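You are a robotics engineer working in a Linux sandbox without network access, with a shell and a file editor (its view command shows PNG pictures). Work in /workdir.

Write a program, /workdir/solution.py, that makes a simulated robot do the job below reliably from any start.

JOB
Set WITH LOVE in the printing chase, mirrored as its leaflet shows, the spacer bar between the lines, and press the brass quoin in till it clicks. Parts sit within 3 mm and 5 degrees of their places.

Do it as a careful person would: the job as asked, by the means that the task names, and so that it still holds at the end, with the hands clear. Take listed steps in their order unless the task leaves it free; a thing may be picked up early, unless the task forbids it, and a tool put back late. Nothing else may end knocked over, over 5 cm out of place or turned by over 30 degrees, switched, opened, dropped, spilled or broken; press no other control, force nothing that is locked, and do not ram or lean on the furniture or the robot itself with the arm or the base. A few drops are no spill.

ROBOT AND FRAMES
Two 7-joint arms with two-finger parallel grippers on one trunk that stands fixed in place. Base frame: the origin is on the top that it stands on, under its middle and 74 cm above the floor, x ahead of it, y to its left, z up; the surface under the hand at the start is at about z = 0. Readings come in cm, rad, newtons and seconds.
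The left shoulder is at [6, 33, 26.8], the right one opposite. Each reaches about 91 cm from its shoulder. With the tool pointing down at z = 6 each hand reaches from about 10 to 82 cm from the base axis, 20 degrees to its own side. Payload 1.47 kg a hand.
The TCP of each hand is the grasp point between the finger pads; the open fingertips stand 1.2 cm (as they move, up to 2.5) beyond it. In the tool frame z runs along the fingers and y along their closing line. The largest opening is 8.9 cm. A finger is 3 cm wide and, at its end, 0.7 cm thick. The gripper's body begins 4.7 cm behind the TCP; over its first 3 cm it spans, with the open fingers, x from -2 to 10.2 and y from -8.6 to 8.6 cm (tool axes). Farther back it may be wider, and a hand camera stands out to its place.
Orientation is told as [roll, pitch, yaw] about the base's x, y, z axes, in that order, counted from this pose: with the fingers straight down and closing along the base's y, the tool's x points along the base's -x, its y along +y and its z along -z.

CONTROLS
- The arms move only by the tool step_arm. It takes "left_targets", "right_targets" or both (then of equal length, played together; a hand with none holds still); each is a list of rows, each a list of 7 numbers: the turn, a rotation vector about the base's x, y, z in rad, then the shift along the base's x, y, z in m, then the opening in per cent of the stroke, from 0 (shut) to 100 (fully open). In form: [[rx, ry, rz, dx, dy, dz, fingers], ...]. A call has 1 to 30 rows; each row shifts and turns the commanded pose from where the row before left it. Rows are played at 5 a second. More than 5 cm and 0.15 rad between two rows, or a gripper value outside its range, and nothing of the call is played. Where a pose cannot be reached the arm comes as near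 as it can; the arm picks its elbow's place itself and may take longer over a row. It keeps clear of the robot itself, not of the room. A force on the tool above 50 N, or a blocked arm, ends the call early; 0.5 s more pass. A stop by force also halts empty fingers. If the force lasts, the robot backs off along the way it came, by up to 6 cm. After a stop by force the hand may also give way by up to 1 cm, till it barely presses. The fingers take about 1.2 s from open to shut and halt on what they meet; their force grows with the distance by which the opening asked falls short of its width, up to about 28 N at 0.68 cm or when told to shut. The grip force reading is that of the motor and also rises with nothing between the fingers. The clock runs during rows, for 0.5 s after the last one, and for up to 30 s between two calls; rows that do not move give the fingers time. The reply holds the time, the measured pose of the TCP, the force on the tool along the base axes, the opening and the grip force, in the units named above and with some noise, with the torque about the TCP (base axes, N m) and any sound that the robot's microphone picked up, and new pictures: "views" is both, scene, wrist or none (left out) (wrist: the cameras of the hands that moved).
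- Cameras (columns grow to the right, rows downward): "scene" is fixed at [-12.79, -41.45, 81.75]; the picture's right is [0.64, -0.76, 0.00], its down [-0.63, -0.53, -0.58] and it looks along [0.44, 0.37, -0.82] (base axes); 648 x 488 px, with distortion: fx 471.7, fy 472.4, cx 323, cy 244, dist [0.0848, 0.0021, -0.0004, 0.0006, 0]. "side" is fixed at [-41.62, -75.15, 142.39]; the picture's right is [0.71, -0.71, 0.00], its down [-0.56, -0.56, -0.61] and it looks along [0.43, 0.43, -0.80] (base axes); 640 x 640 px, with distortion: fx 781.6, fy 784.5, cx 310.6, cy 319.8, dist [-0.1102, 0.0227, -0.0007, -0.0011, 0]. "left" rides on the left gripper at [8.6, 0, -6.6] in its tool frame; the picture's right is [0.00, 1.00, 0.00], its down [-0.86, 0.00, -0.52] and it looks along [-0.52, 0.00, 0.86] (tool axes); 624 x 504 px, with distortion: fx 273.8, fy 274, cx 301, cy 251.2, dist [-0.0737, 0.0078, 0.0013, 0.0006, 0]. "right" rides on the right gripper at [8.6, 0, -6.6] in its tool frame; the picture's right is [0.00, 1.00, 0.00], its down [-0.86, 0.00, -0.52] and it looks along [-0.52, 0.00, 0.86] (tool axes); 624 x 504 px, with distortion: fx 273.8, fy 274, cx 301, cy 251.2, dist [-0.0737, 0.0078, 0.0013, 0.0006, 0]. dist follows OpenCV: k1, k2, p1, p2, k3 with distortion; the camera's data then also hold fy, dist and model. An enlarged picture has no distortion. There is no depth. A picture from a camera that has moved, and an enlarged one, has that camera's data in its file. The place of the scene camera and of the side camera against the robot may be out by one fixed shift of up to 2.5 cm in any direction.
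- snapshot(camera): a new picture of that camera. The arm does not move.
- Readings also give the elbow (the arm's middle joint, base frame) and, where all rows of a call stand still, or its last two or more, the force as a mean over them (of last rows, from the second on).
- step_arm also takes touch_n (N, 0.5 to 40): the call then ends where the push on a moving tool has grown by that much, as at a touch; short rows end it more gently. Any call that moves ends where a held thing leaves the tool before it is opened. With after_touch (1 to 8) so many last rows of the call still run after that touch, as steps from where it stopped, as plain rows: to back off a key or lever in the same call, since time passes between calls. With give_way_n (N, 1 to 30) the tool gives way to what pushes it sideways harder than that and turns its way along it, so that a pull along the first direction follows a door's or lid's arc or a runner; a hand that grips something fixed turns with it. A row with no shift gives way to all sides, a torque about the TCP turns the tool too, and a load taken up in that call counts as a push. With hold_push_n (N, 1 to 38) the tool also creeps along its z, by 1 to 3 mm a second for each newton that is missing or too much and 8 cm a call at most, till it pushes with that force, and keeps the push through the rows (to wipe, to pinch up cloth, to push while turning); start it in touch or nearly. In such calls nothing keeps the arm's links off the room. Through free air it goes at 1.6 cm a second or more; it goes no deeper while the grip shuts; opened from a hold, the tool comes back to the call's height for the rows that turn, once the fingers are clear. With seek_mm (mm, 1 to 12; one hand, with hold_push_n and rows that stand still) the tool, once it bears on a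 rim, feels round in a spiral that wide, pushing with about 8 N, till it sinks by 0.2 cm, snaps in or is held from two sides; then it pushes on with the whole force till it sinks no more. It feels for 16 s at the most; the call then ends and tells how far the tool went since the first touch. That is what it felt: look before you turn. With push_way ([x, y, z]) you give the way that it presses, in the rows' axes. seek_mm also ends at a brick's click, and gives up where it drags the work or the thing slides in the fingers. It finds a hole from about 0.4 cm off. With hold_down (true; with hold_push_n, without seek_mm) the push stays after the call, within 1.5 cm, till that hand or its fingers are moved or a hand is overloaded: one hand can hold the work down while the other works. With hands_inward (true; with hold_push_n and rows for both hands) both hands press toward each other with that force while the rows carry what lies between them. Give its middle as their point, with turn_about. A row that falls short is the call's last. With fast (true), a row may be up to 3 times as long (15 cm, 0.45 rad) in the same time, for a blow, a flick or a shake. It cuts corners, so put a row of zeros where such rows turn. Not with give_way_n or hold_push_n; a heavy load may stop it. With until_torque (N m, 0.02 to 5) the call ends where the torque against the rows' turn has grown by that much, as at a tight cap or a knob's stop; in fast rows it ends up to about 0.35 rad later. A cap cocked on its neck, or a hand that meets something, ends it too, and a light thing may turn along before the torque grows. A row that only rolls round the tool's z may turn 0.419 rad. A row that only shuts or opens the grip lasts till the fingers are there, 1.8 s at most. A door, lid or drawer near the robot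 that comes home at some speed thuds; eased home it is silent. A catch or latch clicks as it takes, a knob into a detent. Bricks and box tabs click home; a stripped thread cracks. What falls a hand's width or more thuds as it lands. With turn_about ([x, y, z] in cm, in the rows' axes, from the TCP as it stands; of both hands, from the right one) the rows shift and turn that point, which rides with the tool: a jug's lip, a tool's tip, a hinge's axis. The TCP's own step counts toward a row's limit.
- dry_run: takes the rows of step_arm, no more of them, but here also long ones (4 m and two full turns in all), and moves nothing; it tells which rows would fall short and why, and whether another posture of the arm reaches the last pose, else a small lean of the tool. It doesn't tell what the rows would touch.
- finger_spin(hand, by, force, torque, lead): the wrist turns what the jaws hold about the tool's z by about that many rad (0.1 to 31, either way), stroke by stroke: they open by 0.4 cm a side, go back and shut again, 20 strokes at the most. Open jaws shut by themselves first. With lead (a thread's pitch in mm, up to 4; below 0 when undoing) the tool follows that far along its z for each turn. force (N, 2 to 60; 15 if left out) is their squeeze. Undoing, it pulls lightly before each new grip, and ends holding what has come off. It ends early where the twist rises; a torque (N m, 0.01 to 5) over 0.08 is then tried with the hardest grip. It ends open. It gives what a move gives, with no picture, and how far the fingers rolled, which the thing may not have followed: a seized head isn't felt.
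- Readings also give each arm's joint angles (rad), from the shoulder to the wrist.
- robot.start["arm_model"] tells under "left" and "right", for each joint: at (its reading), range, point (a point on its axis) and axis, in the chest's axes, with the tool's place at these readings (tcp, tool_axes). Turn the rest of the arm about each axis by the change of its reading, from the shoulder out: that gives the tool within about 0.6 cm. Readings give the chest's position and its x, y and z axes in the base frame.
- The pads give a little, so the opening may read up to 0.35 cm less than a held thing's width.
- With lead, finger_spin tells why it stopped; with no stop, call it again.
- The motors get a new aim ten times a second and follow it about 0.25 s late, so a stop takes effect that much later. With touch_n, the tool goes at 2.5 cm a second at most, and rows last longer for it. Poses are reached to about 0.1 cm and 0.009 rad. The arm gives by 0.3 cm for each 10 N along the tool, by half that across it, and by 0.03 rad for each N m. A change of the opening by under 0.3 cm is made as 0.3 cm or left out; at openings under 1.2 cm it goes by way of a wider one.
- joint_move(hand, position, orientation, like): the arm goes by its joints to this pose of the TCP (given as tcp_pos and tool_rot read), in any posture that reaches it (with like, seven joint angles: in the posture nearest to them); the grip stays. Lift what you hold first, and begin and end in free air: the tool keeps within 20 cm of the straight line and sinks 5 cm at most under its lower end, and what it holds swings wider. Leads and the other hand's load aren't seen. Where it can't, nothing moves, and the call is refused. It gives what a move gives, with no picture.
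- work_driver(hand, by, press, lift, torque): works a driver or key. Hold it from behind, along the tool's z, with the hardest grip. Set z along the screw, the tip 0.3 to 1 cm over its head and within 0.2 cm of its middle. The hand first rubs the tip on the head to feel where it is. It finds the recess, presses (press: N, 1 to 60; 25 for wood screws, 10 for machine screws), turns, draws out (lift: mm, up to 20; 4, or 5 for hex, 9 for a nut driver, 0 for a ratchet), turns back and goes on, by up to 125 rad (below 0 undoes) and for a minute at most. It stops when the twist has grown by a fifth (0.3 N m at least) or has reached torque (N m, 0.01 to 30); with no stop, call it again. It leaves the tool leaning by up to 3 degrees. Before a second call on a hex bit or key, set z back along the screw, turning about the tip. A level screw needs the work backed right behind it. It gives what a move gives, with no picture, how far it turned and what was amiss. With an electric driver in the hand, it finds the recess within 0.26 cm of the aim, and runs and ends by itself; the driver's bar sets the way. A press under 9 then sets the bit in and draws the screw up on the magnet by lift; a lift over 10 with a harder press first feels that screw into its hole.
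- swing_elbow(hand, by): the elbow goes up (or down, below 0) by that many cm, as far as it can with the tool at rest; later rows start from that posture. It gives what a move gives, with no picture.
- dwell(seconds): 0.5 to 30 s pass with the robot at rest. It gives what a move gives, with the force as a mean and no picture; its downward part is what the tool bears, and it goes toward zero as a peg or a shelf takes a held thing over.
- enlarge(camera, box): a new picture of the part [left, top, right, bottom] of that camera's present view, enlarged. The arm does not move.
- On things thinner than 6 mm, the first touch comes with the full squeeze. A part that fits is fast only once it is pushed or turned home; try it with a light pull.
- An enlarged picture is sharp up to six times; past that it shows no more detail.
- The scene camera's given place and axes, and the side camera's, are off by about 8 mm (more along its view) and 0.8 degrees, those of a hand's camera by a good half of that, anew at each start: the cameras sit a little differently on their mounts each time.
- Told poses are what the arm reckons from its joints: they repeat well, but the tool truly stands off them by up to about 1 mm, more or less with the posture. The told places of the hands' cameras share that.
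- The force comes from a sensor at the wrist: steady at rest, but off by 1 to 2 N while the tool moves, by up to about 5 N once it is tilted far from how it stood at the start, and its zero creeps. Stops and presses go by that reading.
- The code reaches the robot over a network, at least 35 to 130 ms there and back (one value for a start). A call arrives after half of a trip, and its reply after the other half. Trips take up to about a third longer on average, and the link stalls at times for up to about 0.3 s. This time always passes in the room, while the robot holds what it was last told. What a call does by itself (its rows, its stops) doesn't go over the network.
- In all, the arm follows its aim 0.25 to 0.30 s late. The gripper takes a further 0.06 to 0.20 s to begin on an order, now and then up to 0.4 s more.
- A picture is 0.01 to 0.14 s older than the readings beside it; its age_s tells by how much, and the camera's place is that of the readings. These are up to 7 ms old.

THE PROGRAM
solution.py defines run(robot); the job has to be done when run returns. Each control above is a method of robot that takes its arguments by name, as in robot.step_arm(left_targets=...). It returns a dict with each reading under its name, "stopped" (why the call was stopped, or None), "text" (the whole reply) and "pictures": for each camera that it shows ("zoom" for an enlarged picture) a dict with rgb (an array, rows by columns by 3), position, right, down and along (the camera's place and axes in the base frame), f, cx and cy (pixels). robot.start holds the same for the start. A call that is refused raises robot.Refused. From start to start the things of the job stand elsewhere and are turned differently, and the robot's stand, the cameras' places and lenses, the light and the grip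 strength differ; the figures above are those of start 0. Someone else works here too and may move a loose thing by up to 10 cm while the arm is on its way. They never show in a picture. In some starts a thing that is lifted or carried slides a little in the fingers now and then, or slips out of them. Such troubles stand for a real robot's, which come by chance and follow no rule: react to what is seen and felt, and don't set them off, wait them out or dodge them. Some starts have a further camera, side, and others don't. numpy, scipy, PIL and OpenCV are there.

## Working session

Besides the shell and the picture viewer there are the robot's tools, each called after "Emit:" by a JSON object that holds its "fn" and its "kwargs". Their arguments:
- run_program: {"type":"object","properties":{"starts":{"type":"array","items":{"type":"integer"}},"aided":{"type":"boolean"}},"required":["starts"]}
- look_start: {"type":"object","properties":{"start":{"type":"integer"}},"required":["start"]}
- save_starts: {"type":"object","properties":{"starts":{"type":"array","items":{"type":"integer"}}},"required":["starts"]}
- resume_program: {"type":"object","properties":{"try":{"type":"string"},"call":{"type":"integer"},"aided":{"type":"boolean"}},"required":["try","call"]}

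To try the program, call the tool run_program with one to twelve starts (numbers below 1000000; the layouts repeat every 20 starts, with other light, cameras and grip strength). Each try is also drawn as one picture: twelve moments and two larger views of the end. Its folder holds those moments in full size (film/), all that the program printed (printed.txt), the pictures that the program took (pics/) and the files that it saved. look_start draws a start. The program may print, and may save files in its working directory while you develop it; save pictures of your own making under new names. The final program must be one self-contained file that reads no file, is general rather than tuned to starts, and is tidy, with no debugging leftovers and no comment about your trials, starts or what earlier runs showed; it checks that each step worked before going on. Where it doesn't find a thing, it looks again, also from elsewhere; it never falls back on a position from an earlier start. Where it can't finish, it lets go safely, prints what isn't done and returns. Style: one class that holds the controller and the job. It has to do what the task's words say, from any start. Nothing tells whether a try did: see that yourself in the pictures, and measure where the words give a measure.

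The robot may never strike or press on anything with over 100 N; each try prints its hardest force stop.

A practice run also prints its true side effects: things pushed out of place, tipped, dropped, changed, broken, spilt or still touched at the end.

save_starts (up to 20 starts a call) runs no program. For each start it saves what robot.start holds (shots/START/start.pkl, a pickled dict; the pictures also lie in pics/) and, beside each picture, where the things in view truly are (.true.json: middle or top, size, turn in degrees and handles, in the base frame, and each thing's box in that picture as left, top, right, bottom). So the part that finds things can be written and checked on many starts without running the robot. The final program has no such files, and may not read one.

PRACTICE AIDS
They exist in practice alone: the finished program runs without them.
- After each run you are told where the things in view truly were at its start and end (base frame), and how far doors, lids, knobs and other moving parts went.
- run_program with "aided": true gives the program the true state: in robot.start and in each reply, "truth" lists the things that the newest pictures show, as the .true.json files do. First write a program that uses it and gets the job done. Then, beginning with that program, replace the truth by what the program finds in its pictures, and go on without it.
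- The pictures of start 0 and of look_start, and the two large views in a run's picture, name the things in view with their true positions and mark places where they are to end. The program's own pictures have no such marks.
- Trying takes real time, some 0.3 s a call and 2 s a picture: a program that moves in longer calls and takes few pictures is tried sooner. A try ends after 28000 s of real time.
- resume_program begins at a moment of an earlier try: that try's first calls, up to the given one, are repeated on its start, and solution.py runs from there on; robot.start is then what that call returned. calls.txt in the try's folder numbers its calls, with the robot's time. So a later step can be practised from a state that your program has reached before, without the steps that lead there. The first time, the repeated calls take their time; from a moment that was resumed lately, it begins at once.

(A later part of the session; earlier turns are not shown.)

```bash
cd /workdir; cat src/a_geometry.py src/d_grips.py
```

```text
"""Sets WITH LOVE in the printing chase and locks it with the quoin.

Lengths are in cm, angles in rad, poses are 4 x 4 matrices. The chase's frame has x to the
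right and y away from its name plate, with z measured from the table. A part's frame sits in
its middle and is parallel to the chase's when the part is in its place.
"""
from collections import Counter
from itertools import combinations, islice, product
from types import SimpleNamespace as Record

import cv2
import numpy as np
from scipy.ndimage import gaussian_filter1d
from scipy.optimize import least_squares
from scipy.spatial.transform import Rotation

X, Y, Z = np.eye(3)
SIDE = {"left": 1, "right": -1}

# The chase and the board under it: half sizes and heights.
WELL = np.array([6.225, 4.09])
RIM = np.array([7.79, 5.65])
BED = np.array([9.0, 6.38])
BOARD = np.array([33.0, 12.0])
BOARD_MIDDLE = np.array([0.0, 2.0])
BOARD_Z, BED_Z, RIM_Z = 0.6, 1.3, 2.35
NAME_PLATE = (-2.52, 2.52, -5.43, -4.41)
BRASS_STRIP = (-6.03, -4.93, -3.51, 3.51)
LEAFLET = (42.0, 31.0)

# The gripper, in the tool's frame.
STROKE = 8.89
FINGERS_DOWN = np.diag([-1.0, 1.0, -1.0])
CAMERA_PLACE = np.array([8.6, 0.0, -6.6])
CAMERA_AXES = np.array([[0, 1, 0], [-0.8556, 0, -0.5176], [-0.5176, 0, 0.8556]]).T


def turn(vector):
    return cv2.Rodrigues(np.asarray(vector, float))[0]


def turn_vector(matrix):
    return Rotation.from_matrix(matrix[:3, :3]).as_rotvec()


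def frame(place=(0, 0, 0), axes=np.eye(3)):
    pose = np.eye(4)
    pose[:3, :3], pose[:3, 3] = axes, place
    return pose


def inverse(pose):
    return frame(-pose[:3, :3].T @ pose[:3, 3], pose[:3, :3].T)


def carry(pose, points):
    return np.asarray(points, float) @ pose[:3, :3].T + pose[:3, 3]


def shifted(pose, by):
    return frame(pose[:3, 3] + by, pose[:3, :3])


def nudged(pose, step):
    """The pose shifted by step[:3] and turned about its own origin by step[3:]."""
    return frame(pose[:3, 3] + step[:3], turn(step[3:]) @ pose[:3, :3])


def difference(pose, other):
    """The step that nudges other into pose."""
    return np.r_[pose[:3, 3] - other[:3, 3], turn_vector(pose[:3, :3] @ other[:3, :3].T)]


def unit(vectors):
    return vectors / np.maximum(np.linalg.norm(vectors, axis=-1, keepdims=True), 1e-9)


def tool_axes(yaw, pitch=0.0):
    """Fingers down, then pitched (camera side up), then turned about the vertical."""
    return turn(yaw * Z) @ turn(pitch * Y) @ FINGERS_DOWN


def yaw_and_lean(tool):
    """Splits a tool's orientation into a turn about the vertical and a lean that follows it."""
    up = -tool[:3, 2]
    lean = unit(np.cross(Z, up)) * np.arccos(np.clip(up[2], -1, 1))
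    level = turn(-lean) @ tool[:3, :3] @ FINGERS_DOWN
    return np.arctan2(level[1, 0], level[0, 0]), lean


def box(pose, low, high):
    low, high = np.asarray(low, float), np.asarray(high, float)
    return pose @ frame((low + high) / 2), np.abs(high - low) / 2


def corners(solid):
    pose, half = solid
    return carry(pose, np.array(list(product((-1, 1), repeat=3))) * half)


def separation(boxes, others):
    """The gap from each box to each other one, below 0 where they overlap, and the way across it."""
    (a, half_a), (b, half_b) = (map(np.array, zip(*group)) for group in (boxes, others))
    shape = (len(a), len(b), 3, 3)
    axes_a = np.broadcast_to(a[:, None, :3, :3].swapaxes(2, 3), shape)
    axes_b = np.broadcast_to(b[None, :, :3, :3].swapaxes(2, 3), shape)
    crossed = np.cross(axes_a[:, :, :, None], axes_b[:, :, None]).reshape(*shape[:2], 9, 3)
    ways = unit(np.concatenate([axes_a, axes_b, crossed], axis=2))
    apart = ways @ (b[None, :, :3, 3] - a[:, None, :3, 3])[..., None]
    gaps = np.abs(apart[..., 0]) - (np.abs(ways @ axes_a.swapaxes(2, 3)) * half_a[:, None, None]).sum(-1)
    gaps -= (np.abs(ways @ axes_b.swapaxes(2, 3)) * half_b[None, :, None]).sum(-1)
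    gaps[np.linalg.norm(ways, axis=-1) < 0.5] = -np.inf
    return gaps.max(-1), np.take_along_axis(ways * np.sign(apart), gaps.argmax(-1)[..., None, None], 2)[:, :, 0]


def clearance(boxes, others):
    return separation(boxes, others)[0].min() if boxes and others else np.inf


def within(reach, solid, others):
    return [other for other, gap in zip(others, separation([solid], others)[0][0]) if gap < reach]


def in_front(eye, solid, others):
    """Those of the other boxes that may hide this one from the eye."""
    pose, half = solid
    return [other for other, way in zip(others, separation([solid], others)[1][0])
            if (eye - pose[:3, 3]) @ way > np.abs(way @ pose[:3, :3]) @ half]


def fingertip(opening):
    """How far the fingertips stand beyond the TCP; the fingers swing on 5.5 cm links."""
    return np.sqrt(5.5 ** 2 - (3.55 - (STROKE - opening) / 2) ** 2) - 3.0


def finger_boxes(tool, opening):
    """The pads and their backing."""
    tip, inner = fingertip(opening), opening / 2
    return [box(tool, (-width, side * inner, tip - 4.3), (width, side * (inner + depth), tip - short))
            for side in (-1, 1) for width, depth, short in ((1.55, 0.7, 0.0), (0.9, 1.25, 0.8))]


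def hand_boxes(tool, opening):
    """The knuckles, the gripper's body, the wrist, the camera and its bracket."""
    tip, span = fingertip(opening), opening / 2 + 4.3
    return [box(tool, low, high) for low, high in (
        ((-1.7, -span, -8.0), (1.7, span, tip - 4.2)), ((-2.0, -5.4, -13.0), (2.0, 5.4, -4.7)),
        ((-5.6, -4.6, -26.0), (4.6, 4.6, -7.7)), ((7.0, -1.7, -9.0), (10.4, 1.7, -4.7)),
        ((3.0, -1.2, -16.0), (10.0, 1.2, -8.0)))]


def chase_boxes(chase):
    """The bed and the four walls."""
    (well_x, well_y), (rim_x, rim_y) = WELL, RIM
    walls = [box(chase, (-rim_x, s * well_y, BED_Z), (rim_x, s * rim_y, RIM_Z)) for s in (-1, 1)]
    walls += [box(chase, (s * well_x, -rim_y, BED_Z), (s * rim_x, rim_y, RIM_Z)) for s in (-1, 1)]
    return [box(chase, (*-BED, BOARD_Z), (*BED, BED_Z))] + walls


def rectangle(left, right, near, far):
    return np.array([(left, near), (right, near), (right, far), (left, far)], float)


def centred(half):
    return rectangle(-half[0], half[0], -half[1], half[1])


def raised(outline, height):
    return np.c_[outline, np.full(len(outline), height)]


def along_outline(outline, spacing, margin):
    """Points along a counter-clockwise outline, with its direction and outward normal at each."""
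    points, ways = [], []
    for start, end in zip(outline, np.roll(outline, -1, axis=0)):
        length = np.linalg.norm(end - start)
        count = max(1, round((length - 2 * margin) / spacing))
        keep = min(margin / length, 0.5)
        shares = keep + (1 - 2 * keep) * (np.arange(count) + 0.5) / count
        points.append(start + shares[:, None] * (end - start))
        ways.append(np.tile((end - start) / length, (count, 1)))
    ways = raised(np.vstack(ways), 0.0)
    return np.vstack(points), ways, np.cross(ways, Z)


# ---------------------------------------------------------------- places and grips

LINES = ("WITH", "LOVE")
ORDER = [*LINES[0], "spacer", *LINES[1], "quoin"]
HALF_TURN = frame(axes=turn(np.pi * Z))
REVERSIBLE = ("I", "H", "O", "spacer", "quoin")
TABLE = box(np.eye(4), (-8, -100, -2), (90, 100, 0))
BOARD_LEVEL = box(np.eye(4), (-50, -50, -2), (50, 50, BOARD_Z))
CARRY_Z = 8.6
HOVER = 3.2
ROOMY = 0.15
MOVE, TIP, RIGHT, SET = range(4)


def lay_out():
    """Each part's place in the chase. Mirrored lines run from the right wall to the left."""
    middles = {"spacer": (WELL[0] - 0.08 - SHAPES["spacer"].half[0], 0.03), "quoin": (-5.45, 0.0)}
    for line, y in zip(LINES, (2.46, -2.41)):
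        edge = WELL[0]
        for name in line:
            middles[name] = (edge - 0.01 - SHAPES[name].half[0], y)
            edge = middles[name][0] - SHAPES[name].half[0]
    return {name: frame((x, y, BED_Z + SHAPES[name].half[2])) for name, (x, y) in middles.items()}


PLACES = lay_out()


def twins(name):
    """The turns that leave a part looking the same."""
    turns = [np.eye(4), HALF_TURN][:1 + (name in REVERSIBLE)]
    return turns + [frame(axes=RESTS[5]) @ each for each in turns if name == "spacer"]


def misplacement(name, pose):
    """How far (cm, rad) a pose in the chase's frame is off the part's place."""
    steps = [difference(pose @ twin, PLACES[name]) for twin in twins(name)]
    step = min(steps, key=lambda step: np.linalg.norm(step[3:]))
    return np.linalg.norm(step[:3]), np.linalg.norm(step[3:])


def way_in(name, in_slot):
    """The shift from its place at which a part starts down, and each leg's axis and end.

    Parts come down clear of their neighbours and slide up to them. To get into a narrow slot, a part
    feels for the top of the wall on one side of it and then for the taller parts on the other side.
    The spacer stops short by the room for a finger and is pushed up afterward.
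    """
    if name == "spacer":
        return (-0.3, -1.9, HOVER), [(Z, 0.15), (X, 0.0), (Y, -1.6), (Z, -0.1)]
    if name == "quoin":
        return (-0.4, 0.0, HOVER), [(Z, 0.9), (X, 0.25), (Z, -0.1)]
    toward = Y if name in LINES[0] else -Y
    if in_slot:
        return (-0.4 * X + 0.35 * toward + HOVER * Z), [(Z, 0.9), (-toward, 0.2), (Z, 0.15), (X, 0.15), (Z, -0.1)]
    return (-0.4, -0.35, HOVER), [(Z, 0.15), (Y, 0.1), (X, 0.15), (Z, -0.1)]


def grip_pose(half, closing, down, pitch, offset, depth):
    """The tool in a part's frame, with its fingertips depth beyond the part's middle."""
    axes = turn(pitch * closing) @ np.c_[np.cross(closing, down), closing, down]
    return frame(axes @ (offset, 0, depth - fingertip(2 * np.abs(closing) @ half)), axes)


def grip_width(name, grip):
    return 2 * SHAPES[name].half[np.abs(grip[:3, 1]).argmax()]


def hold_quality(name, grip):
    """The area of a pad that lies on the part, less for a hold far off its middle."""
    flat = np.array(list(product(np.arange(-1.45, 1.5, 0.1), np.arange(-2.95, 0, 0.1) + fingertip(grip_width(name, grip)))))
    pad = np.c_[flat[:, 0], np.zeros(len(flat)), flat[:, 1]]
    points, shape = carry(grip, pad), SHAPES[name]
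    touching = points[((points > shape.low) & (points < shape.high)).all(1)]
    return len(touching) * 0.01 / (1 + 0.5 * np.sum(touching.mean(0) ** 2)) if len(touching) else 0.0


def setting_grips(name):
    """Grips that keep the fingertips over the walls and the spacer, and off the neighbour to the right."""
    half = SHAPES[name].half
    tips = 1.75 if name == "spacer" else 2.85 if name in LINES[1] else 2.55
    most = half[0] - 1.85 if name not in (LINES[0][0], LINES[1][0]) else half[0] + 1.1
    asides = [x for x in (min(most, 0.0), -0.5, 0.5, -1.0, 1.0) if x <= most]
    if name == "spacer":
        asides = [0.0, -1.0, 1.0, -2.0, 2.0]
    return [grip_pose(half, sign * Y, -Z, 0.0, sign * -aside, PLACES[name][2, 3] - tips)
            for sign, aside in product((1, -1), asides)]


def free_grips(part, pitches):
    """Grips from above, square on a part however it lies, or pitched about the closing line."""
    half, down = SHAPES[part.name].half, -upward(part.pose)
    offsets = (0, -1.2, 1.2, -2.4, 2.4) if part.name == "spacer" else (0, -0.55, 0.55, -0.8, 0.8, -1.2, 1.2)
    return [grip_pose(half, sign * np.eye(3)[axis], down, pitch, offset, depth)
            for axis in range(3) if not down[axis] and half[axis] < 4.1
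            for sign, pitch, offset, depth in product((1, -1), pitches, offsets, (0.4, 0.1, -0.15, -0.35))]


def backed(tool, by):
    """The tool drawn up as straight as it can go in the plane of its pads."""
    return shifted(tool, by * unit(Z - tool[2, 1] * tool[:3, 1]))


def room(tool, opening, obstacles):
    """The least gap round the fingers as they come down to this pose; the hand's bulk needs more."""
    tools = [backed(tool, by) for by in (0, 1.5, 5)]
    return min(clearance([each for at in tools for each in finger_boxes(at, opening)], obstacles),
               clearance([each for at in tools for each in hand_boxes(at, opening)], obstacles) - 0.1)


def best_opening(tool, width, obstacles):
    """The opening that leaves most room on both sides of the fingers, and the least room, open or shut."""
    best = (-np.inf, 0.0)
    for opening in np.minimum(width + np.array([1.6, 1.0, 0.6]), STROKE):
        if best[0] < (opening - width) / 2:
            best = max(best, (min(room(tool, opening, obstacles), (opening - width) / 2), opening))
    return best[1], min(best[0], clearance(finger_boxes(tool, width - 0.2), obstacles))


def release_height(tool, width, obstacles):
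    """How far short of this pose the hand has to stop for the fingers to stay clear."""
    for height in np.arange(0, 1.2, 0.05):
        if min(room(shifted(tool, height * Z), min(width + extra, STROKE), obstacles) for extra in (0, 0.5)) > 0.04:
            return height
    return np.inf


def resting(name, grip, up, spot, yaw):
    """A held part's pose on the board with this axis of it upward, and the tool at this yaw."""
    axes = tool_axes(yaw, np.arctan2(up @ grip[:3, 0], -up @ grip[:3, 2])) @ grip[:3, :3].T
    return frame((*spot[:2], BOARD_Z + np.abs(up) @ SHAPES[name].half), axes)


def takings(part, obstacles, aims):
    """Ways to take a part, best first, each with its aim.

    SET goes to the chase. The others go to a free spot on the board: RIGHT turns the top up,
    TIP lays an overturned part on its side and MOVE only gets it into the open.
    """
    name, up = part.name, upward(part.pose)
    choices = []
    if SET in aims and part.sure:
        choices += [(SET, twin @ grip, twin) for twin in twins(name) if (part.pose @ twin)[2, 2] > 0.8
                    for grip in setting_grips(name)]
    if RIGHT in aims and up[2] < 0.5 and name != "spacer":
        for grip in free_grips(part, (-0.42, 1.15)):
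            new_up = np.cross(grip[:3, 1], up) * np.sign(up @ grip[:3, 0])
            if new_up[2] > up[2] + 0.5:
                choices.append((RIGHT if new_up[2] > 0.5 else TIP, grip, new_up))
    if MOVE in aims:
        choices += [(MOVE, grip, up) for grip in free_grips(part, (0, -0.3, 0.35, 0.7))]
    near, options = within(22, block(part), obstacles), []
    for aim, grip, setting in choices:
        width, quality = grip_width(name, grip), hold_quality(name, grip)
        if quality > 0.3:
            opening, gap = best_opening(part.pose @ grip, width, near)
            if aim != SET:
                gap = min(gap, room(resting(name, grip, setting, (0, 0), 0) @ grip, width, [BOARD_LEVEL]))
            options.append(Record(aim=aim, grip=grip, setting=setting, opening=opening, gap=gap,
                                  merit=min(gap, 0.5) + 0.1 * min(quality, 2.0) + 0.1 * abs((part.pose @ grip)[2, 2])))
    return sorted(options, key=lambda option: (-min(option.gap, ROOMY), -option.aim, -option.merit))
```

```bash
cd /workdir; sed -n '/advance quoin/,$p' runs/011_start142/printed.txt | cut -c1-200 | grep -v "move True" | head -80
```

```text
 620.5  advance quoin
 620.5   plan <quoin [34.99 24.94  1.6 ] yaw -0.1 tilt 0.0> (left, <aim3 open 8.9 gap 0.52 grip [-1.17  0.    1.84]>, [25.05  8.36  2.29] yaw -90.1 tilt 0.1)
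 639.4   held #156 True (np.True_, array([0.21, 0.03, 0.19, 0.24, 2.22, 0.03])) open 7.88
 639.4   set_in left [0. 0. 0.] yaw 0.0 tilt 0.0
 645.0    held #157 True (np.True_, array([-0.28, -0.08, -0.18, -0.1 , -3.87,  0.02])) open 7.88
 645.0    chase #158 False [25.04  2.91 -0.01] yaw -90.1 tilt 0.1
 645.0   -> False
 645.0   set_aside left
 649.5    held #159 True (np.True_, array([-0.03,  0.01, -0.04, -0.14, -1.  , -0.11])) open 7.88
 654.4    move False stopped in row 12 (left hand at [-21.4    6.74   3.49] miss [ 0.05 -0.01  0.25 -0.   -0.11  0.01] F [-0.8, -0.2, 0.3] open 7.88
 655.6    let_go left
 660.0  advance quoin
 660.0   plan <quoin [31.86 23.    1.6 ] yaw -90.1 tilt 0.0> (left, <aim3 open 8.9 gap 0.52 grip [-1.17  0.    1.84]>, [25.05  8.36  2.29] yaw -90.1 tilt 0.1)
 670.5   held #164 True (np.True_, array([-0.07, -0.02,  0.03, -0.23, -2.6 , -0.08])) open 7.88
 670.5   set_in left [0. 0. 0.] yaw 0.0 tilt 0.0
 673.6    held #165 True (np.True_, array([-0.01,  0.01, -0.03, -0.09, -0.07,  0.02])) open 7.88
 673.6    chase #166 True [25.03  2.87 -0.02] yaw -90.1 tilt 0.1
 678.1    move False stopped in row 9 (left hand) at [-6.97  0.04  5.18] miss [ 0.07 -0.09  0.15 -0.29 -0.34 -0.33] F [-0.4, -1.3, -0.1] open 7.88
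 683.4    move False stopped in row 5 (left hand) at [-6.71 -0.    4.31] miss [-0.05  0.04  0.18  0.    0.    0.  ] F [-1.0, 1.1, 1.1] open 7.88
 684.6    let_go left
 689.0     chase #167 True [25.01  2.84 -0.04] yaw -90.1 tilt 0.1
 689.0     recheck #168 H off [-0.01 -0.01 -0.01  0.03 -0.12 -0.  ]
 689.0     recheck #169 E off [-0.03  0.01 -0.01  0.03 -0.12  0.01]
 689.0     recheck #170 quoin off [-0.07 -0.06 -0.01  0.04 -0.21 -0.28]
 689.0   -> True
 689.0  press_quoin
 694.7   move False stopped in row 6 (left hand) at [-6.45 -0.07  5.88] miss [-0.06 -0.01  0.67 -0.01 -0.03 -0.03] F [-0.5, -0.4, 1.0] open 0.0
 694.7   PUSH 15 time_s: 697.3 | left_tcp_pos: [24.99, 9.26, 5.75] | left_tool_rot: [0.002, -0.002, 1.568] | left_ft_force: [-3.3, 5.6, 14.1] | left_mean force: [-3.33, 5.54, 14.27] | left_torque: [0.
 697.3   PUSH 25 time_s: 699.9 | left_tcp_pos: [25.0, 9.24, 5.74] | left_tool_rot: [0.002, -0.002, 1.568] | left_ft_force: [-4.7, 11.4, 27.2] | left_mean force: [-5.81, 10.17, 25.0] | left_torque: [0.
 699.9   PUSH 35 time_s: 702.5 | left_tcp_pos: [25.02, 9.22, 5.74] | left_tool_rot: [0.002, -0.002, 1.568] | left_ft_force: [-6.8, 14.0, 34.0] | left_mean force: [-6.91, 14.45, 34.74] | left_torque: [
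 703.7   move False  at [-6.43 -0.01  7.6 ] miss [ 0.    0.04 -1.03 -0.   -0.11 -0.  ] F [-0.4, -0.3, 0.0] open 0.0
 703.7   review left
 705.6    chase #172 True [25.02  2.85 -0.04] yaw -90.1 tilt 0.2
 705.6    recheck #173 W off [-0.01 -0.01  0.02  0.16 -0.13  0.03]
 705.6    recheck #174 I off [-0.02 -0.02  0.01  0.16 -0.12 -0.06]
 705.6    recheck #175 T off [-0.   -0.02  0.01  0.16 -0.13  0.05]
 705.6    recheck #176 H off [-0.03 -0.   -0.    0.16 -0.13 -0.04]
 705.6    recheck #177 spacer off [-0.07 -0.03  0.75 -3.27  1.51 -0.15]
 705.6    recheck #178 L off [-0.03 -0.01  0.    0.16 -0.13  0.06]
 705.6    recheck #179 O off [-0.02 -0.   -0.    0.16 -0.13  0.01]
 705.6    recheck #180 V off [-0.01 -0.   -0.01  0.16 -0.12 -0.11]
 705.6    recheck #181 E off [-0.06  0.02 -0.01  0.16 -0.12 -0.17]
 705.6    recheck #182 quoin off [-0.02  0.01 -0.01  0.16 -0.12 -0.24]
 705.6  advance spacer
 705.6   plan <quoin [25.04  8.32  2.26] yaw -90.3 tilt 0.0> (left, <aim0 open 8.9 gap 0.21 grip [-1.2   0.    1.94]>, [31.8  23.04  1.6 ] yaw 90.0 tilt 0.0)
 720.1   chase #184 True [25.06  2.86 -0.03] yaw -90.1 tilt 0.1
 720.1   recheck #185 I off [-0.02 -0.02  0.01  0.16 -0.12 -0.06]
 720.1   recheck #186 T off [ 0.06 -0.01  0.    0.04 -0.06 -0.01]
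 720.1   recheck #187 H off [ 0.06  0.    0.01  0.07  0.07 -0.1 ]
 720.1   recheck #188 spacer off [-0.07 -0.04  0.73 -3.04 -2.72 -0.29]
 720.1   recheck #189 V off [ 0.04  0.01 -0.    0.07  0.07 -0.08]
 720.1   recheck #190 E off [ 0.04  0.03  0.    0.07  0.07 -0.18]
 720.1   recheck #191 quoin off [-0.01 -0.    0.01  0.07  0.07 -0.43]
 726.8   SOUND heard: pop
 729.7   held #193 True (np.True_, array([-0.1 , -0.03, -0.05,  0.19, -5.77, -0.27])) open 7.88
 729.7   set_aside left [31.8  23.04  1.6 ] yaw 90.0 tilt 0.0
 736.8    held #194 True (np.True_, array([-0.22, -0.02,  0.02, -0.18, -4.57,  0.11])) open 7.88
 742.8    let_go left
 747.5  advance spacer
 747.5   plan <spacer [25.05  2.2   2.7 ] yaw 89.7 tilt 4.2> (left, <aim0 open 3.2 gap -0.63 grip [-1.2   0.    2.85]>, [19.81 20.98  1.3 ] yaw -90.0 tilt 0.0)
 759.6   chase #197 True [25.01  2.76 -0.02] yaw -90.2 tilt 0.2
 759.6   recheck #198 W off [-0.62 -0.    0.01  0.19 -0.02 -0.1 ]
 759.6   recheck #199 I off [-0.02 -0.02  0.01  0.16 -0.12 -0.06]
 759.6   recheck #200 LOST <T [27.47  3.26  2.44] yaw -90.2 tilt 0.2>
 759.6   recheck #201 LOST <H [27.49  5.98  2.44] yaw 89.7 tilt 0.1>
 759.6   recheck #202 spacer off [-0.4  -0.09  0.95 -6.11 -4.98 -0.82]
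 759.6   recheck #203 L off [-0.63 -0.01 -0.01  0.19 -0.02 -0.14]
 759.6   recheck #204 O off [-0.62 -0.03 -0.01  0.19 -0.02  0.27]
 759.6   recheck #205 LOST <V [22.61  3.38  2.45] yaw -90.3 tilt 0.1>
 759.6   recheck #206 LOST <E [22.65  6.13  2.45] yaw -90.4 tilt 0.1>
 759.6   note #208 <E [22.6   7.63  2.44] yaw -91.5 tilt 0.0> share 0.95
 759.6   note #208 <H [27.47  6.98  2.44] yaw -90.2 tilt 0.0> share 0.97
 759.6   note #209 <I [22.32  4.87  2.74] yaw 100.3 tilt 21.4> share 0.95
 759.6   note #210 <T [27.46  3.93  2.44] yaw -90.2 tilt 0.0> share 0.83
 769.5   move False stopped in row 7 (left hand) at [1.28 0.38 6.39] miss [ 0.14  0.    0.51  0.32 -0.24 -0.36] F [-1.3, -0.1, 1.5] open 3.15
 772.3   recheck #211 W off [-0.63 -0.01  0.01  0.19 -0.02  0.02]
 772.3   recheck #212 spacer off [-0.76 -0.06  0.93 -6.06 -3.83 -0.96]
 772.3   recheck #213 L off [-0.64 -0.05 -0.01  0.19 -0.02 -0.09]
 772.3   recheck #214 O off [-0.63 -0.03 -0.01  0.19 -0.02 -0.07]
 772.3   recheck #215 E off [-1.44 -0.03 -0.01  0.19 -0.02 -1.2 ]
```

```bash
cd /workdir; grep -n "PUSH\|SOUND" runs/011_start142/printed.txt runs/011_start7/printed.txt | cut -c1-1100; sed -n '/advance quoin/,$p' runs/011_start7/printed.txt | cut -c1-200 | grep -v "PUSH" | head -60; ls runs/011_start142 runs/011_start142/pics | head -40
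```

```text
runs/011_start142/printed.txt:241: 694.7   PUSH 15 time_s: 697.3 | left_tcp_pos: [24.99, 9.26, 5.75] | left_tool_rot: [0.002, -0.002, 1.568] | left_ft_force: [-3.3, 5.6, 14.1] | left_mean force: [-3.33, 5.54, 14.27] | left_torque: [0.06, 0.0, -0.01] | left_opening: 0.0 | left_grip_force: 22.0 | left_joint angles: [1.993, -0.461, -1.225, 2.784, -0.742, 0.668, -0.145] | left_elbow: [15.2, 41.39, 53.81] | right_tcp_pos: [33.92, -55.02, 25.01] | right_tool_rot: [0.002, 0.003, -2.803] | right_ft_force: [0.1, -0.7, 0.5] | right_mean force: [-0.1, -0.62, 0.53] | right_torque: [0.12, 0.02, 0.0] | right_opening: 8.87 | right_grip_force: 0.1 | right_joint angles: [-0.632, -0.403, -0.033, 2.372, -0.01, 1.169, -0.998] | right_elbow: [0.49, -29.18, 55.81] | left joints allow a turn about the tool's z of: [3.316, -3.665] | chest position: [-0.01, -0.0, 26.8] | chest axes: [[1.0, 0.0, 0.0001], [0.0, 1.0, 0.0], [-0.0001, 0.0, 1.0]] | heard: snap
runs/011_start142/printed.txt:242: 697.3   PUSH 25 time_s: 699.9 | left_tcp_pos: [25.0, 9.24, 5.74] | left_tool_rot: [0.002, -0.002, 1.568] | left_ft_force: [-4.7, 11.4, 27.2] | left_mean force: [-5.81, 10.17, 25.0] | left_torque: [0.09, 0.04, -0.05] | left_opening: 0.0 | left_grip_force: 22.3 | left_joint angles: [1.993, -0.459, -1.225, 2.784, -0.74, 0.667, -0.145] | left_elbow: [15.21, 41.41, 53.92] | right_tcp_pos: [33.92, -55.02, 25.01] | right_tool_rot: [0.002, 0.005, -2.803] | right_ft_force: [-0.1, -0.6, 0.6] | right_mean force: [-0.1, -0.64, 0.5] | right_torque: [0.09, 0.0, 0.0] | right_opening: 8.87 | right_grip_force: 0.0 | right_joint angles: [-0.632, -0.403, -0.033, 2.372, -0.01, 1.169, -0.998] | right_elbow: [0.49, -29.18, 55.81] | left joints allow a turn about the tool's z of: [3.316, -3.665] | chest position: [-0.01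, -0.0, 26.8] | chest axes: [[1.0, 0.0, 0.0002], [0.0, 1.0, 0.0001], [-0.0002, -0.0001, 1.0]]
runs/011_start142/printed.txt:243: 699.9   PUSH 35 time_s: 702.5 | left_tcp_pos: [25.02, 9.22, 5.74] | left_tool_rot: [0.002, -0.002, 1.568] | left_ft_force: [-6.8, 14.0, 34.0] | left_mean force: [-6.91, 14.45, 34.74] | left_torque: [0.13, 0.08, -0.06] | left_opening: 0.0 | left_grip_force: 22.0 | left_joint angles: [1.995, -0.457, -1.225, 2.782, -0.737, 0.665, -0.148] | left_elbow: [15.2, 41.31, 53.91] | right_tcp_pos: [33.91, -55.03, 25.01] | right_tool_rot: [0.002, 0.005, -2.803] | right_ft_force: [0.0, -0.6, 0.6] | right_mean force: [-0.11, -0.63, 0.5] | right_torque: [0.1, 0.01, 0.0] | right_opening: 8.87 | right_grip_force: 0.1 | right_joint angles: [-0.632, -0.403, -0.033, 2.372, -0.01, 1.169, -0.998] | right_elbow: [0.49, -29.18, 55.81] | left joints allow a turn about the tool's z of: [3.316, -3.665] | chest position: [-0.02, -0.0, 26.8] | chest axes: [[1.0, 0.0, 0.0003], [0.0, 1.0, 0.0001], [-0.0003, -0.0001, 1.0]]
runs/011_start142/printed.txt:268: 726.8   SOUND heard: pop
runs/011_start7/printed.txt:248: 763.2   PUSH 15 time_s: 765.8 | left_tcp_pos: [30.19, 9.31, 5.75] | left_tool_rot: [-0.003, -0.002, 1.571] | left_ft_force: [-2.9, 5.2, 15.5] | left_mean force: [-3.1, 3.96, 14.59] | left_torque: [-0.02, 0.12, -0.05] | left_opening: 0.0 | left_grip_force: 20.9 | left_joint angles: [2.025, -0.288, -1.325, 2.691, -0.529, 0.586, -0.408] | left_elbow: [13.7, 37.1, 55.3] | right_tcp_pos: [33.98, -55.03, 25.01] | right_tool_rot: [0.003, -0.004, -2.799] | right_ft_force: [-0.1, 0.5, -0.1] | right_mean force: [-0.07, 0.43, 0.09] | right_torque: [-0.1, -0.03, 0.01] | right_opening: 8.88 | right_grip_force: 0.0 | right_joint angles: [-0.635, -0.4, -0.024, 2.368, -0.016, 1.171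, -0.995] | right_elbow: [0.58, -29.2, 55.81] | left joints allow a turn about the tool's z of: [3.142, -3.665] | chest position: [-0.01, -0.01, 26.8] | chest axes: [[1.0, 0.0, 0.0001], [0.0, 1.0, 0.0], [-0.0001, 0.0, 1.0]] | heard: snap
runs/011_start7/printed.txt:249: 765.8   PUSH 25 time_s: 768.5 | left_tcp_pos: [30.21, 9.3, 5.75] | left_tool_rot: [0.0, 0.0, 1.569] | left_ft_force: [-7.7, 7.5, 26.8] | left_mean force: [-7.07, 7.16, 25.2] | left_torque: [-0.01, 0.25, -0.03] | left_opening: 0.0 | left_grip_force: 22.2 | left_joint angles: [2.028, -0.288, -1.328, 2.691, -0.522, 0.586, -0.415] | left_elbow: [13.7, 37.1, 55.3] | right_tcp_pos: [33.98, -55.03, 25.02] | right_tool_rot: [0.003, -0.002, -2.799] | right_ft_force: [0.0, 0.4, 0.2] | right_mean force: [-0.09, 0.44, 0.08] | right_torque: [-0.08, -0.01, 0.01] | right_opening: 8.88 | right_grip_force: 0.0 | right_joint angles: [-0.635, -0.4, -0.024, 2.368, -0.016, 1.171, -0.995] | right_elbow: [0.58, -29.2, 55.81] | left joints allow a turn about the tool's z of: [3.142, -3.665] | chest position: [-0.02, -0.01, 26.8] | chest axes: [[1.0, 0.0, 0.0003], [0.0, 1.0, 0.0001], [-0.0003, -0.0001, 1.0]]
runs/011_start7/printed.txt:250: 768.5   PUSH 35 time_s: 771.2 | left_tcp_pos: [30.24, 9.28, 5.75] | left_tool_rot: [0.0, 0.0, 1.569] | left_ft_force: [-9.7, 9.5, 31.3] | left_mean force: [-11.06, 10.8, 34.7] | left_torque: [-0.04, 0.3, -0.08] | left_opening: 0.0 | left_grip_force: 22.1 | left_joint angles: [2.03, -0.284, -1.332, 2.69, -0.517, 0.586, -0.421] | left_elbow: [13.7, 37.1, 55.3] | right_tcp_pos: [33.98, -55.04, 25.02] | right_tool_rot: [0.003, -0.002, -2.801] | right_ft_force: [0.0, 0.6, 0.2] | right_mean force: [-0.08, 0.44, 0.08] | right_torque: [-0.1, -0.01, 0.01] | right_opening: 8.88 | right_grip_force: 0.0 |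 right_joint angles: [-0.635, -0.4, -0.024, 2.368, -0.016, 1.171, -0.995] | right_elbow: [0.58, -29.2, 55.81] | left joints allow a turn about the tool's z of: [3.142, -3.665] | chest position: [-0.02, -0.01, 26.8] | chest axes: [[1.0, 0.0, 0.0003], [0.0, 1.0, 0.0001], [-0.0003, -0.0001, 1.0]]
runs/011_start7/printed.txt:274: 800.7   SOUND heard: pop
 720.6  advance quoin
 720.6   plan <quoin [40.13 25.13  1.6 ] yaw 0.1 tilt 0.0> (left, <aim3 open 8.9 gap 0.52 grip [-1.17  0.    1.84]>, [30.15  8.47  2.29] yaw -89.8 tilt 0.1)
 730.4   move True  at [-22.12   8.85   3.5 ] miss [ 0.01  0.1   0.06  0.4  -0.23  0.15] F [0.1, 0.0, 0.3] open 8.88
 735.1   held #170 True (np.True_, array([ 0.07, -0.13,  0.12,  0.45,  0.76,  0.32])) open 7.88
 735.1   set_in left [0. 0. 0.] yaw 0.0 tilt 0.0
 740.2    held #171 True (np.True_, array([ 0.07,  0.06, -0.06, -0.3 , -2.73, -0.26])) open 7.88
 740.2    chase #172 True [30.16  3.01  0.02] yaw -89.9 tilt 0.1
 745.1    move True  at [-6.79 -0.06  5.2 ] miss [ 0.03 -0.09  0.1  -0.29 -0.17  0.12] F [-0.9, -2.0, 3.2] open 7.88
 747.9    move True  at [-6.39 -0.09  5.21] miss [-0.05  0.16 -0.09  0.34  0.17  0.11] F [0.2, 3.7, -0.4] open 7.88
 750.9    move False stopped in row 5 (left hand) at [-6.46 -0.08  4.31] miss [-0.01  0.03  0.11  0.   -0.   -0.11] F [0.5, 1.6, 1.8] open 7.88
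 752.1    let_go left
 756.7     chase #173 True [30.17  2.99 -0.04] yaw -89.9 tilt 0.1
 756.7     recheck #174 H off [-0.02 -0.02 -0.01 -0.05 -0.14  0.08]
 756.7     recheck #175 E off [-0.06  0.   -0.01 -0.05 -0.14  0.08]
 756.7     recheck #176 quoin off [-0.06 -0.07 -0.01 -0.05 -0.14 -0.17]
 756.7   -> True
 756.7  press_quoin
 763.2   move False stopped in row 7 (left hand) at [-6.31  0.02  5.91] miss [ 0.02 -0.16  0.7   0.03 -0.12 -0.1 ] F [-0.1, 0.1, 1.5] open 0.0
 772.4   review left
 774.4    chase #178 True [30.16  3.   -0.03] yaw -89.9 tilt 0.2
 774.4    recheck #179 W off [-0.02 -0.02  0.01  0.12 -0.12 -0.03]
 774.4    recheck #180 I off [-0.01 -0.02  0.01  0.12 -0.12  0.07]
 774.4    recheck #181 T off [-0.   -0.02  0.    0.12 -0.11  0.02]
 774.4    recheck #182 H off [-0.04 -0.01 -0.    0.12 -0.11  0.1 ]
 774.4    recheck #183 spacer off [-0.09  0.01  0.72  2.09  0.84 -0.06]
 774.4    recheck #184 L off [-0.03  0.01  0.01  0.12 -0.12  0.11]
 774.4    recheck #185 O off [-0.01  0.01 -0.    0.12 -0.12  0.02]
 774.4    recheck #186 V off [-0.01  0.01 -0.01  0.12 -0.12 -0.07]
 774.4    recheck #187 E off [-0.04  0.01 -0.01  0.12 -0.12 -0.05]
 774.4    recheck #188 quoin off [-0.02 -0.01 -0.01  0.13 -0.25 -0.23]
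 774.4  advance spacer
 774.4   plan <quoin [30.15  8.47  2.27] yaw -90.1 tilt 0.1> (left, <aim0 open 8.9 gap 0.20 grip [-1.2   0.    1.94]>, [36.97 24.95  1.6 ] yaw 90.0 tilt 0.0)
 791.1   chase #190 True [30.14  3.02  0.  ] yaw -89.9 tilt 0.2
 791.1   recheck #191 I off [-0.01 -0.02  0.01  0.12 -0.12  0.07]
 791.1   recheck #192 T off [ 0.05 -0.01  0.01  0.13  0.01 -0.12]
 791.1   recheck #193 H off [ 0.05  0.    0.02  0.16  0.18 -0.09]
 791.1   recheck #194 spacer off [-0.1   0.05  0.71  2.22  1.73 -0.35]
 791.1   recheck #195 V off [ 0.04  0.02 -0.    0.16  0.18 -0.06]
 791.1   recheck #196 E off [ 0.04  0.02  0.    0.16  0.18 -0.05]
 791.1   recheck #197 quoin off [-0.01  0.01  0.02  0.16  0.18 -0.3 ]
 797.2   move True  at [-6.7   0.05  4.25] miss [ 0.04  0.04 -0.01 -0.   -0.11 -0.33] F [0.4, -0.1, 0.5] open 8.88
 800.7   SOUND heard: pop
 802.0   held #199 True (np.True_, array([-0.17, -0.09, -0.12,  0.18, -7.32, -0.21])) open 7.88
 802.0   set_aside left [36.97 24.95  1.6 ] yaw 90.0 tilt 0.0
 809.0    move False stopped in row 28 (left hand): the held thing left the tool; the com at [-20.59   6.84   8.63] miss [-0.09  0.07  1.14 -0.25 -0.08 -0.01] F [0.2, 0.0, 0.4] open 6.88
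 809.0    travel failed left [37.06 23.58  7.41] yaw -90.3 tilt 7.4
 809.0    held #199 False None open 6.88
 809.0  advance spacer
 809.0   plan <spacer [30.24  2.39  2.72] yaw 89.8 tilt 2.6> (left, <aim0 open 3.2 gap -0.61 grip [1.2  0.   2.85]>, [36.97 24.95  1.3 ] yaw 90.0 tilt 0.0)
 817.3   chase #200 True [30.08  3.02 -0.01] yaw -89.9 tilt 0.2
 817.3   recheck #201 LOST <W [32.53 -1.17  2.46] yaw -90.0 tilt 0.0>
 817.3   recheck #202 LOST <I [32.52  1.54  2.46] yaw 90.1 tilt 0.0>
 817.3   recheck #203 LOST <T [32.53  3.53  2.46] yaw -90.0 tilt 0.1>
 817.3   recheck #204 LOST <H [32.54  6.25  2.48] yaw 90.0 tilt 0.3>
 817.3   recheck #205 spacer off [-0.59 -0.01  0.    0.11 -0.1  -0.04]
 817.3   recheck #206 LOST <L [27.69 -2.02  2.46] yaw -89.8 tilt 0.0>
 817.3   recheck #207 LOST <O [27.68  0.66  2.46] yaw 90.1 tilt 0.0>
 817.3   recheck #208 LOST <V [27.7   3.63  2.46] yaw -90.0 tilt 0.3>
 817.3   recheck #209 LOST <E [27.69  6.38  2.47] yaw -90.0 tilt 0.3>
 817.3   note #211 <W [32.53 -0.61  2.46] yaw -90.0 tilt 0.0> share 0.95
runs/011_start142:
calls.txt
film
film.png
log.pkl
pics
printed.txt
solution.py

runs/011_start142/pics:
000_left.json
000_left.png
000_right.json
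000_right.png
000_scene.json
000_scene.png
000_side.json
000_side.png
009_zoom.json
009_zoom.png
010_zoom.json
010_zoom.png
013_zoom.json
013_zoom.png
015_zoom.json
015_zoom.png
018_zoom.json
018_zoom.png
020_zoom.json
020_zoom.png
023_zoom.json
023_zoom.png
025_zoom.json
025_zoom.png
028_zoom.json
028_zoom.png
031_zoom.json
031_zoom.png
035_zoom.json
035_zoom.png
```

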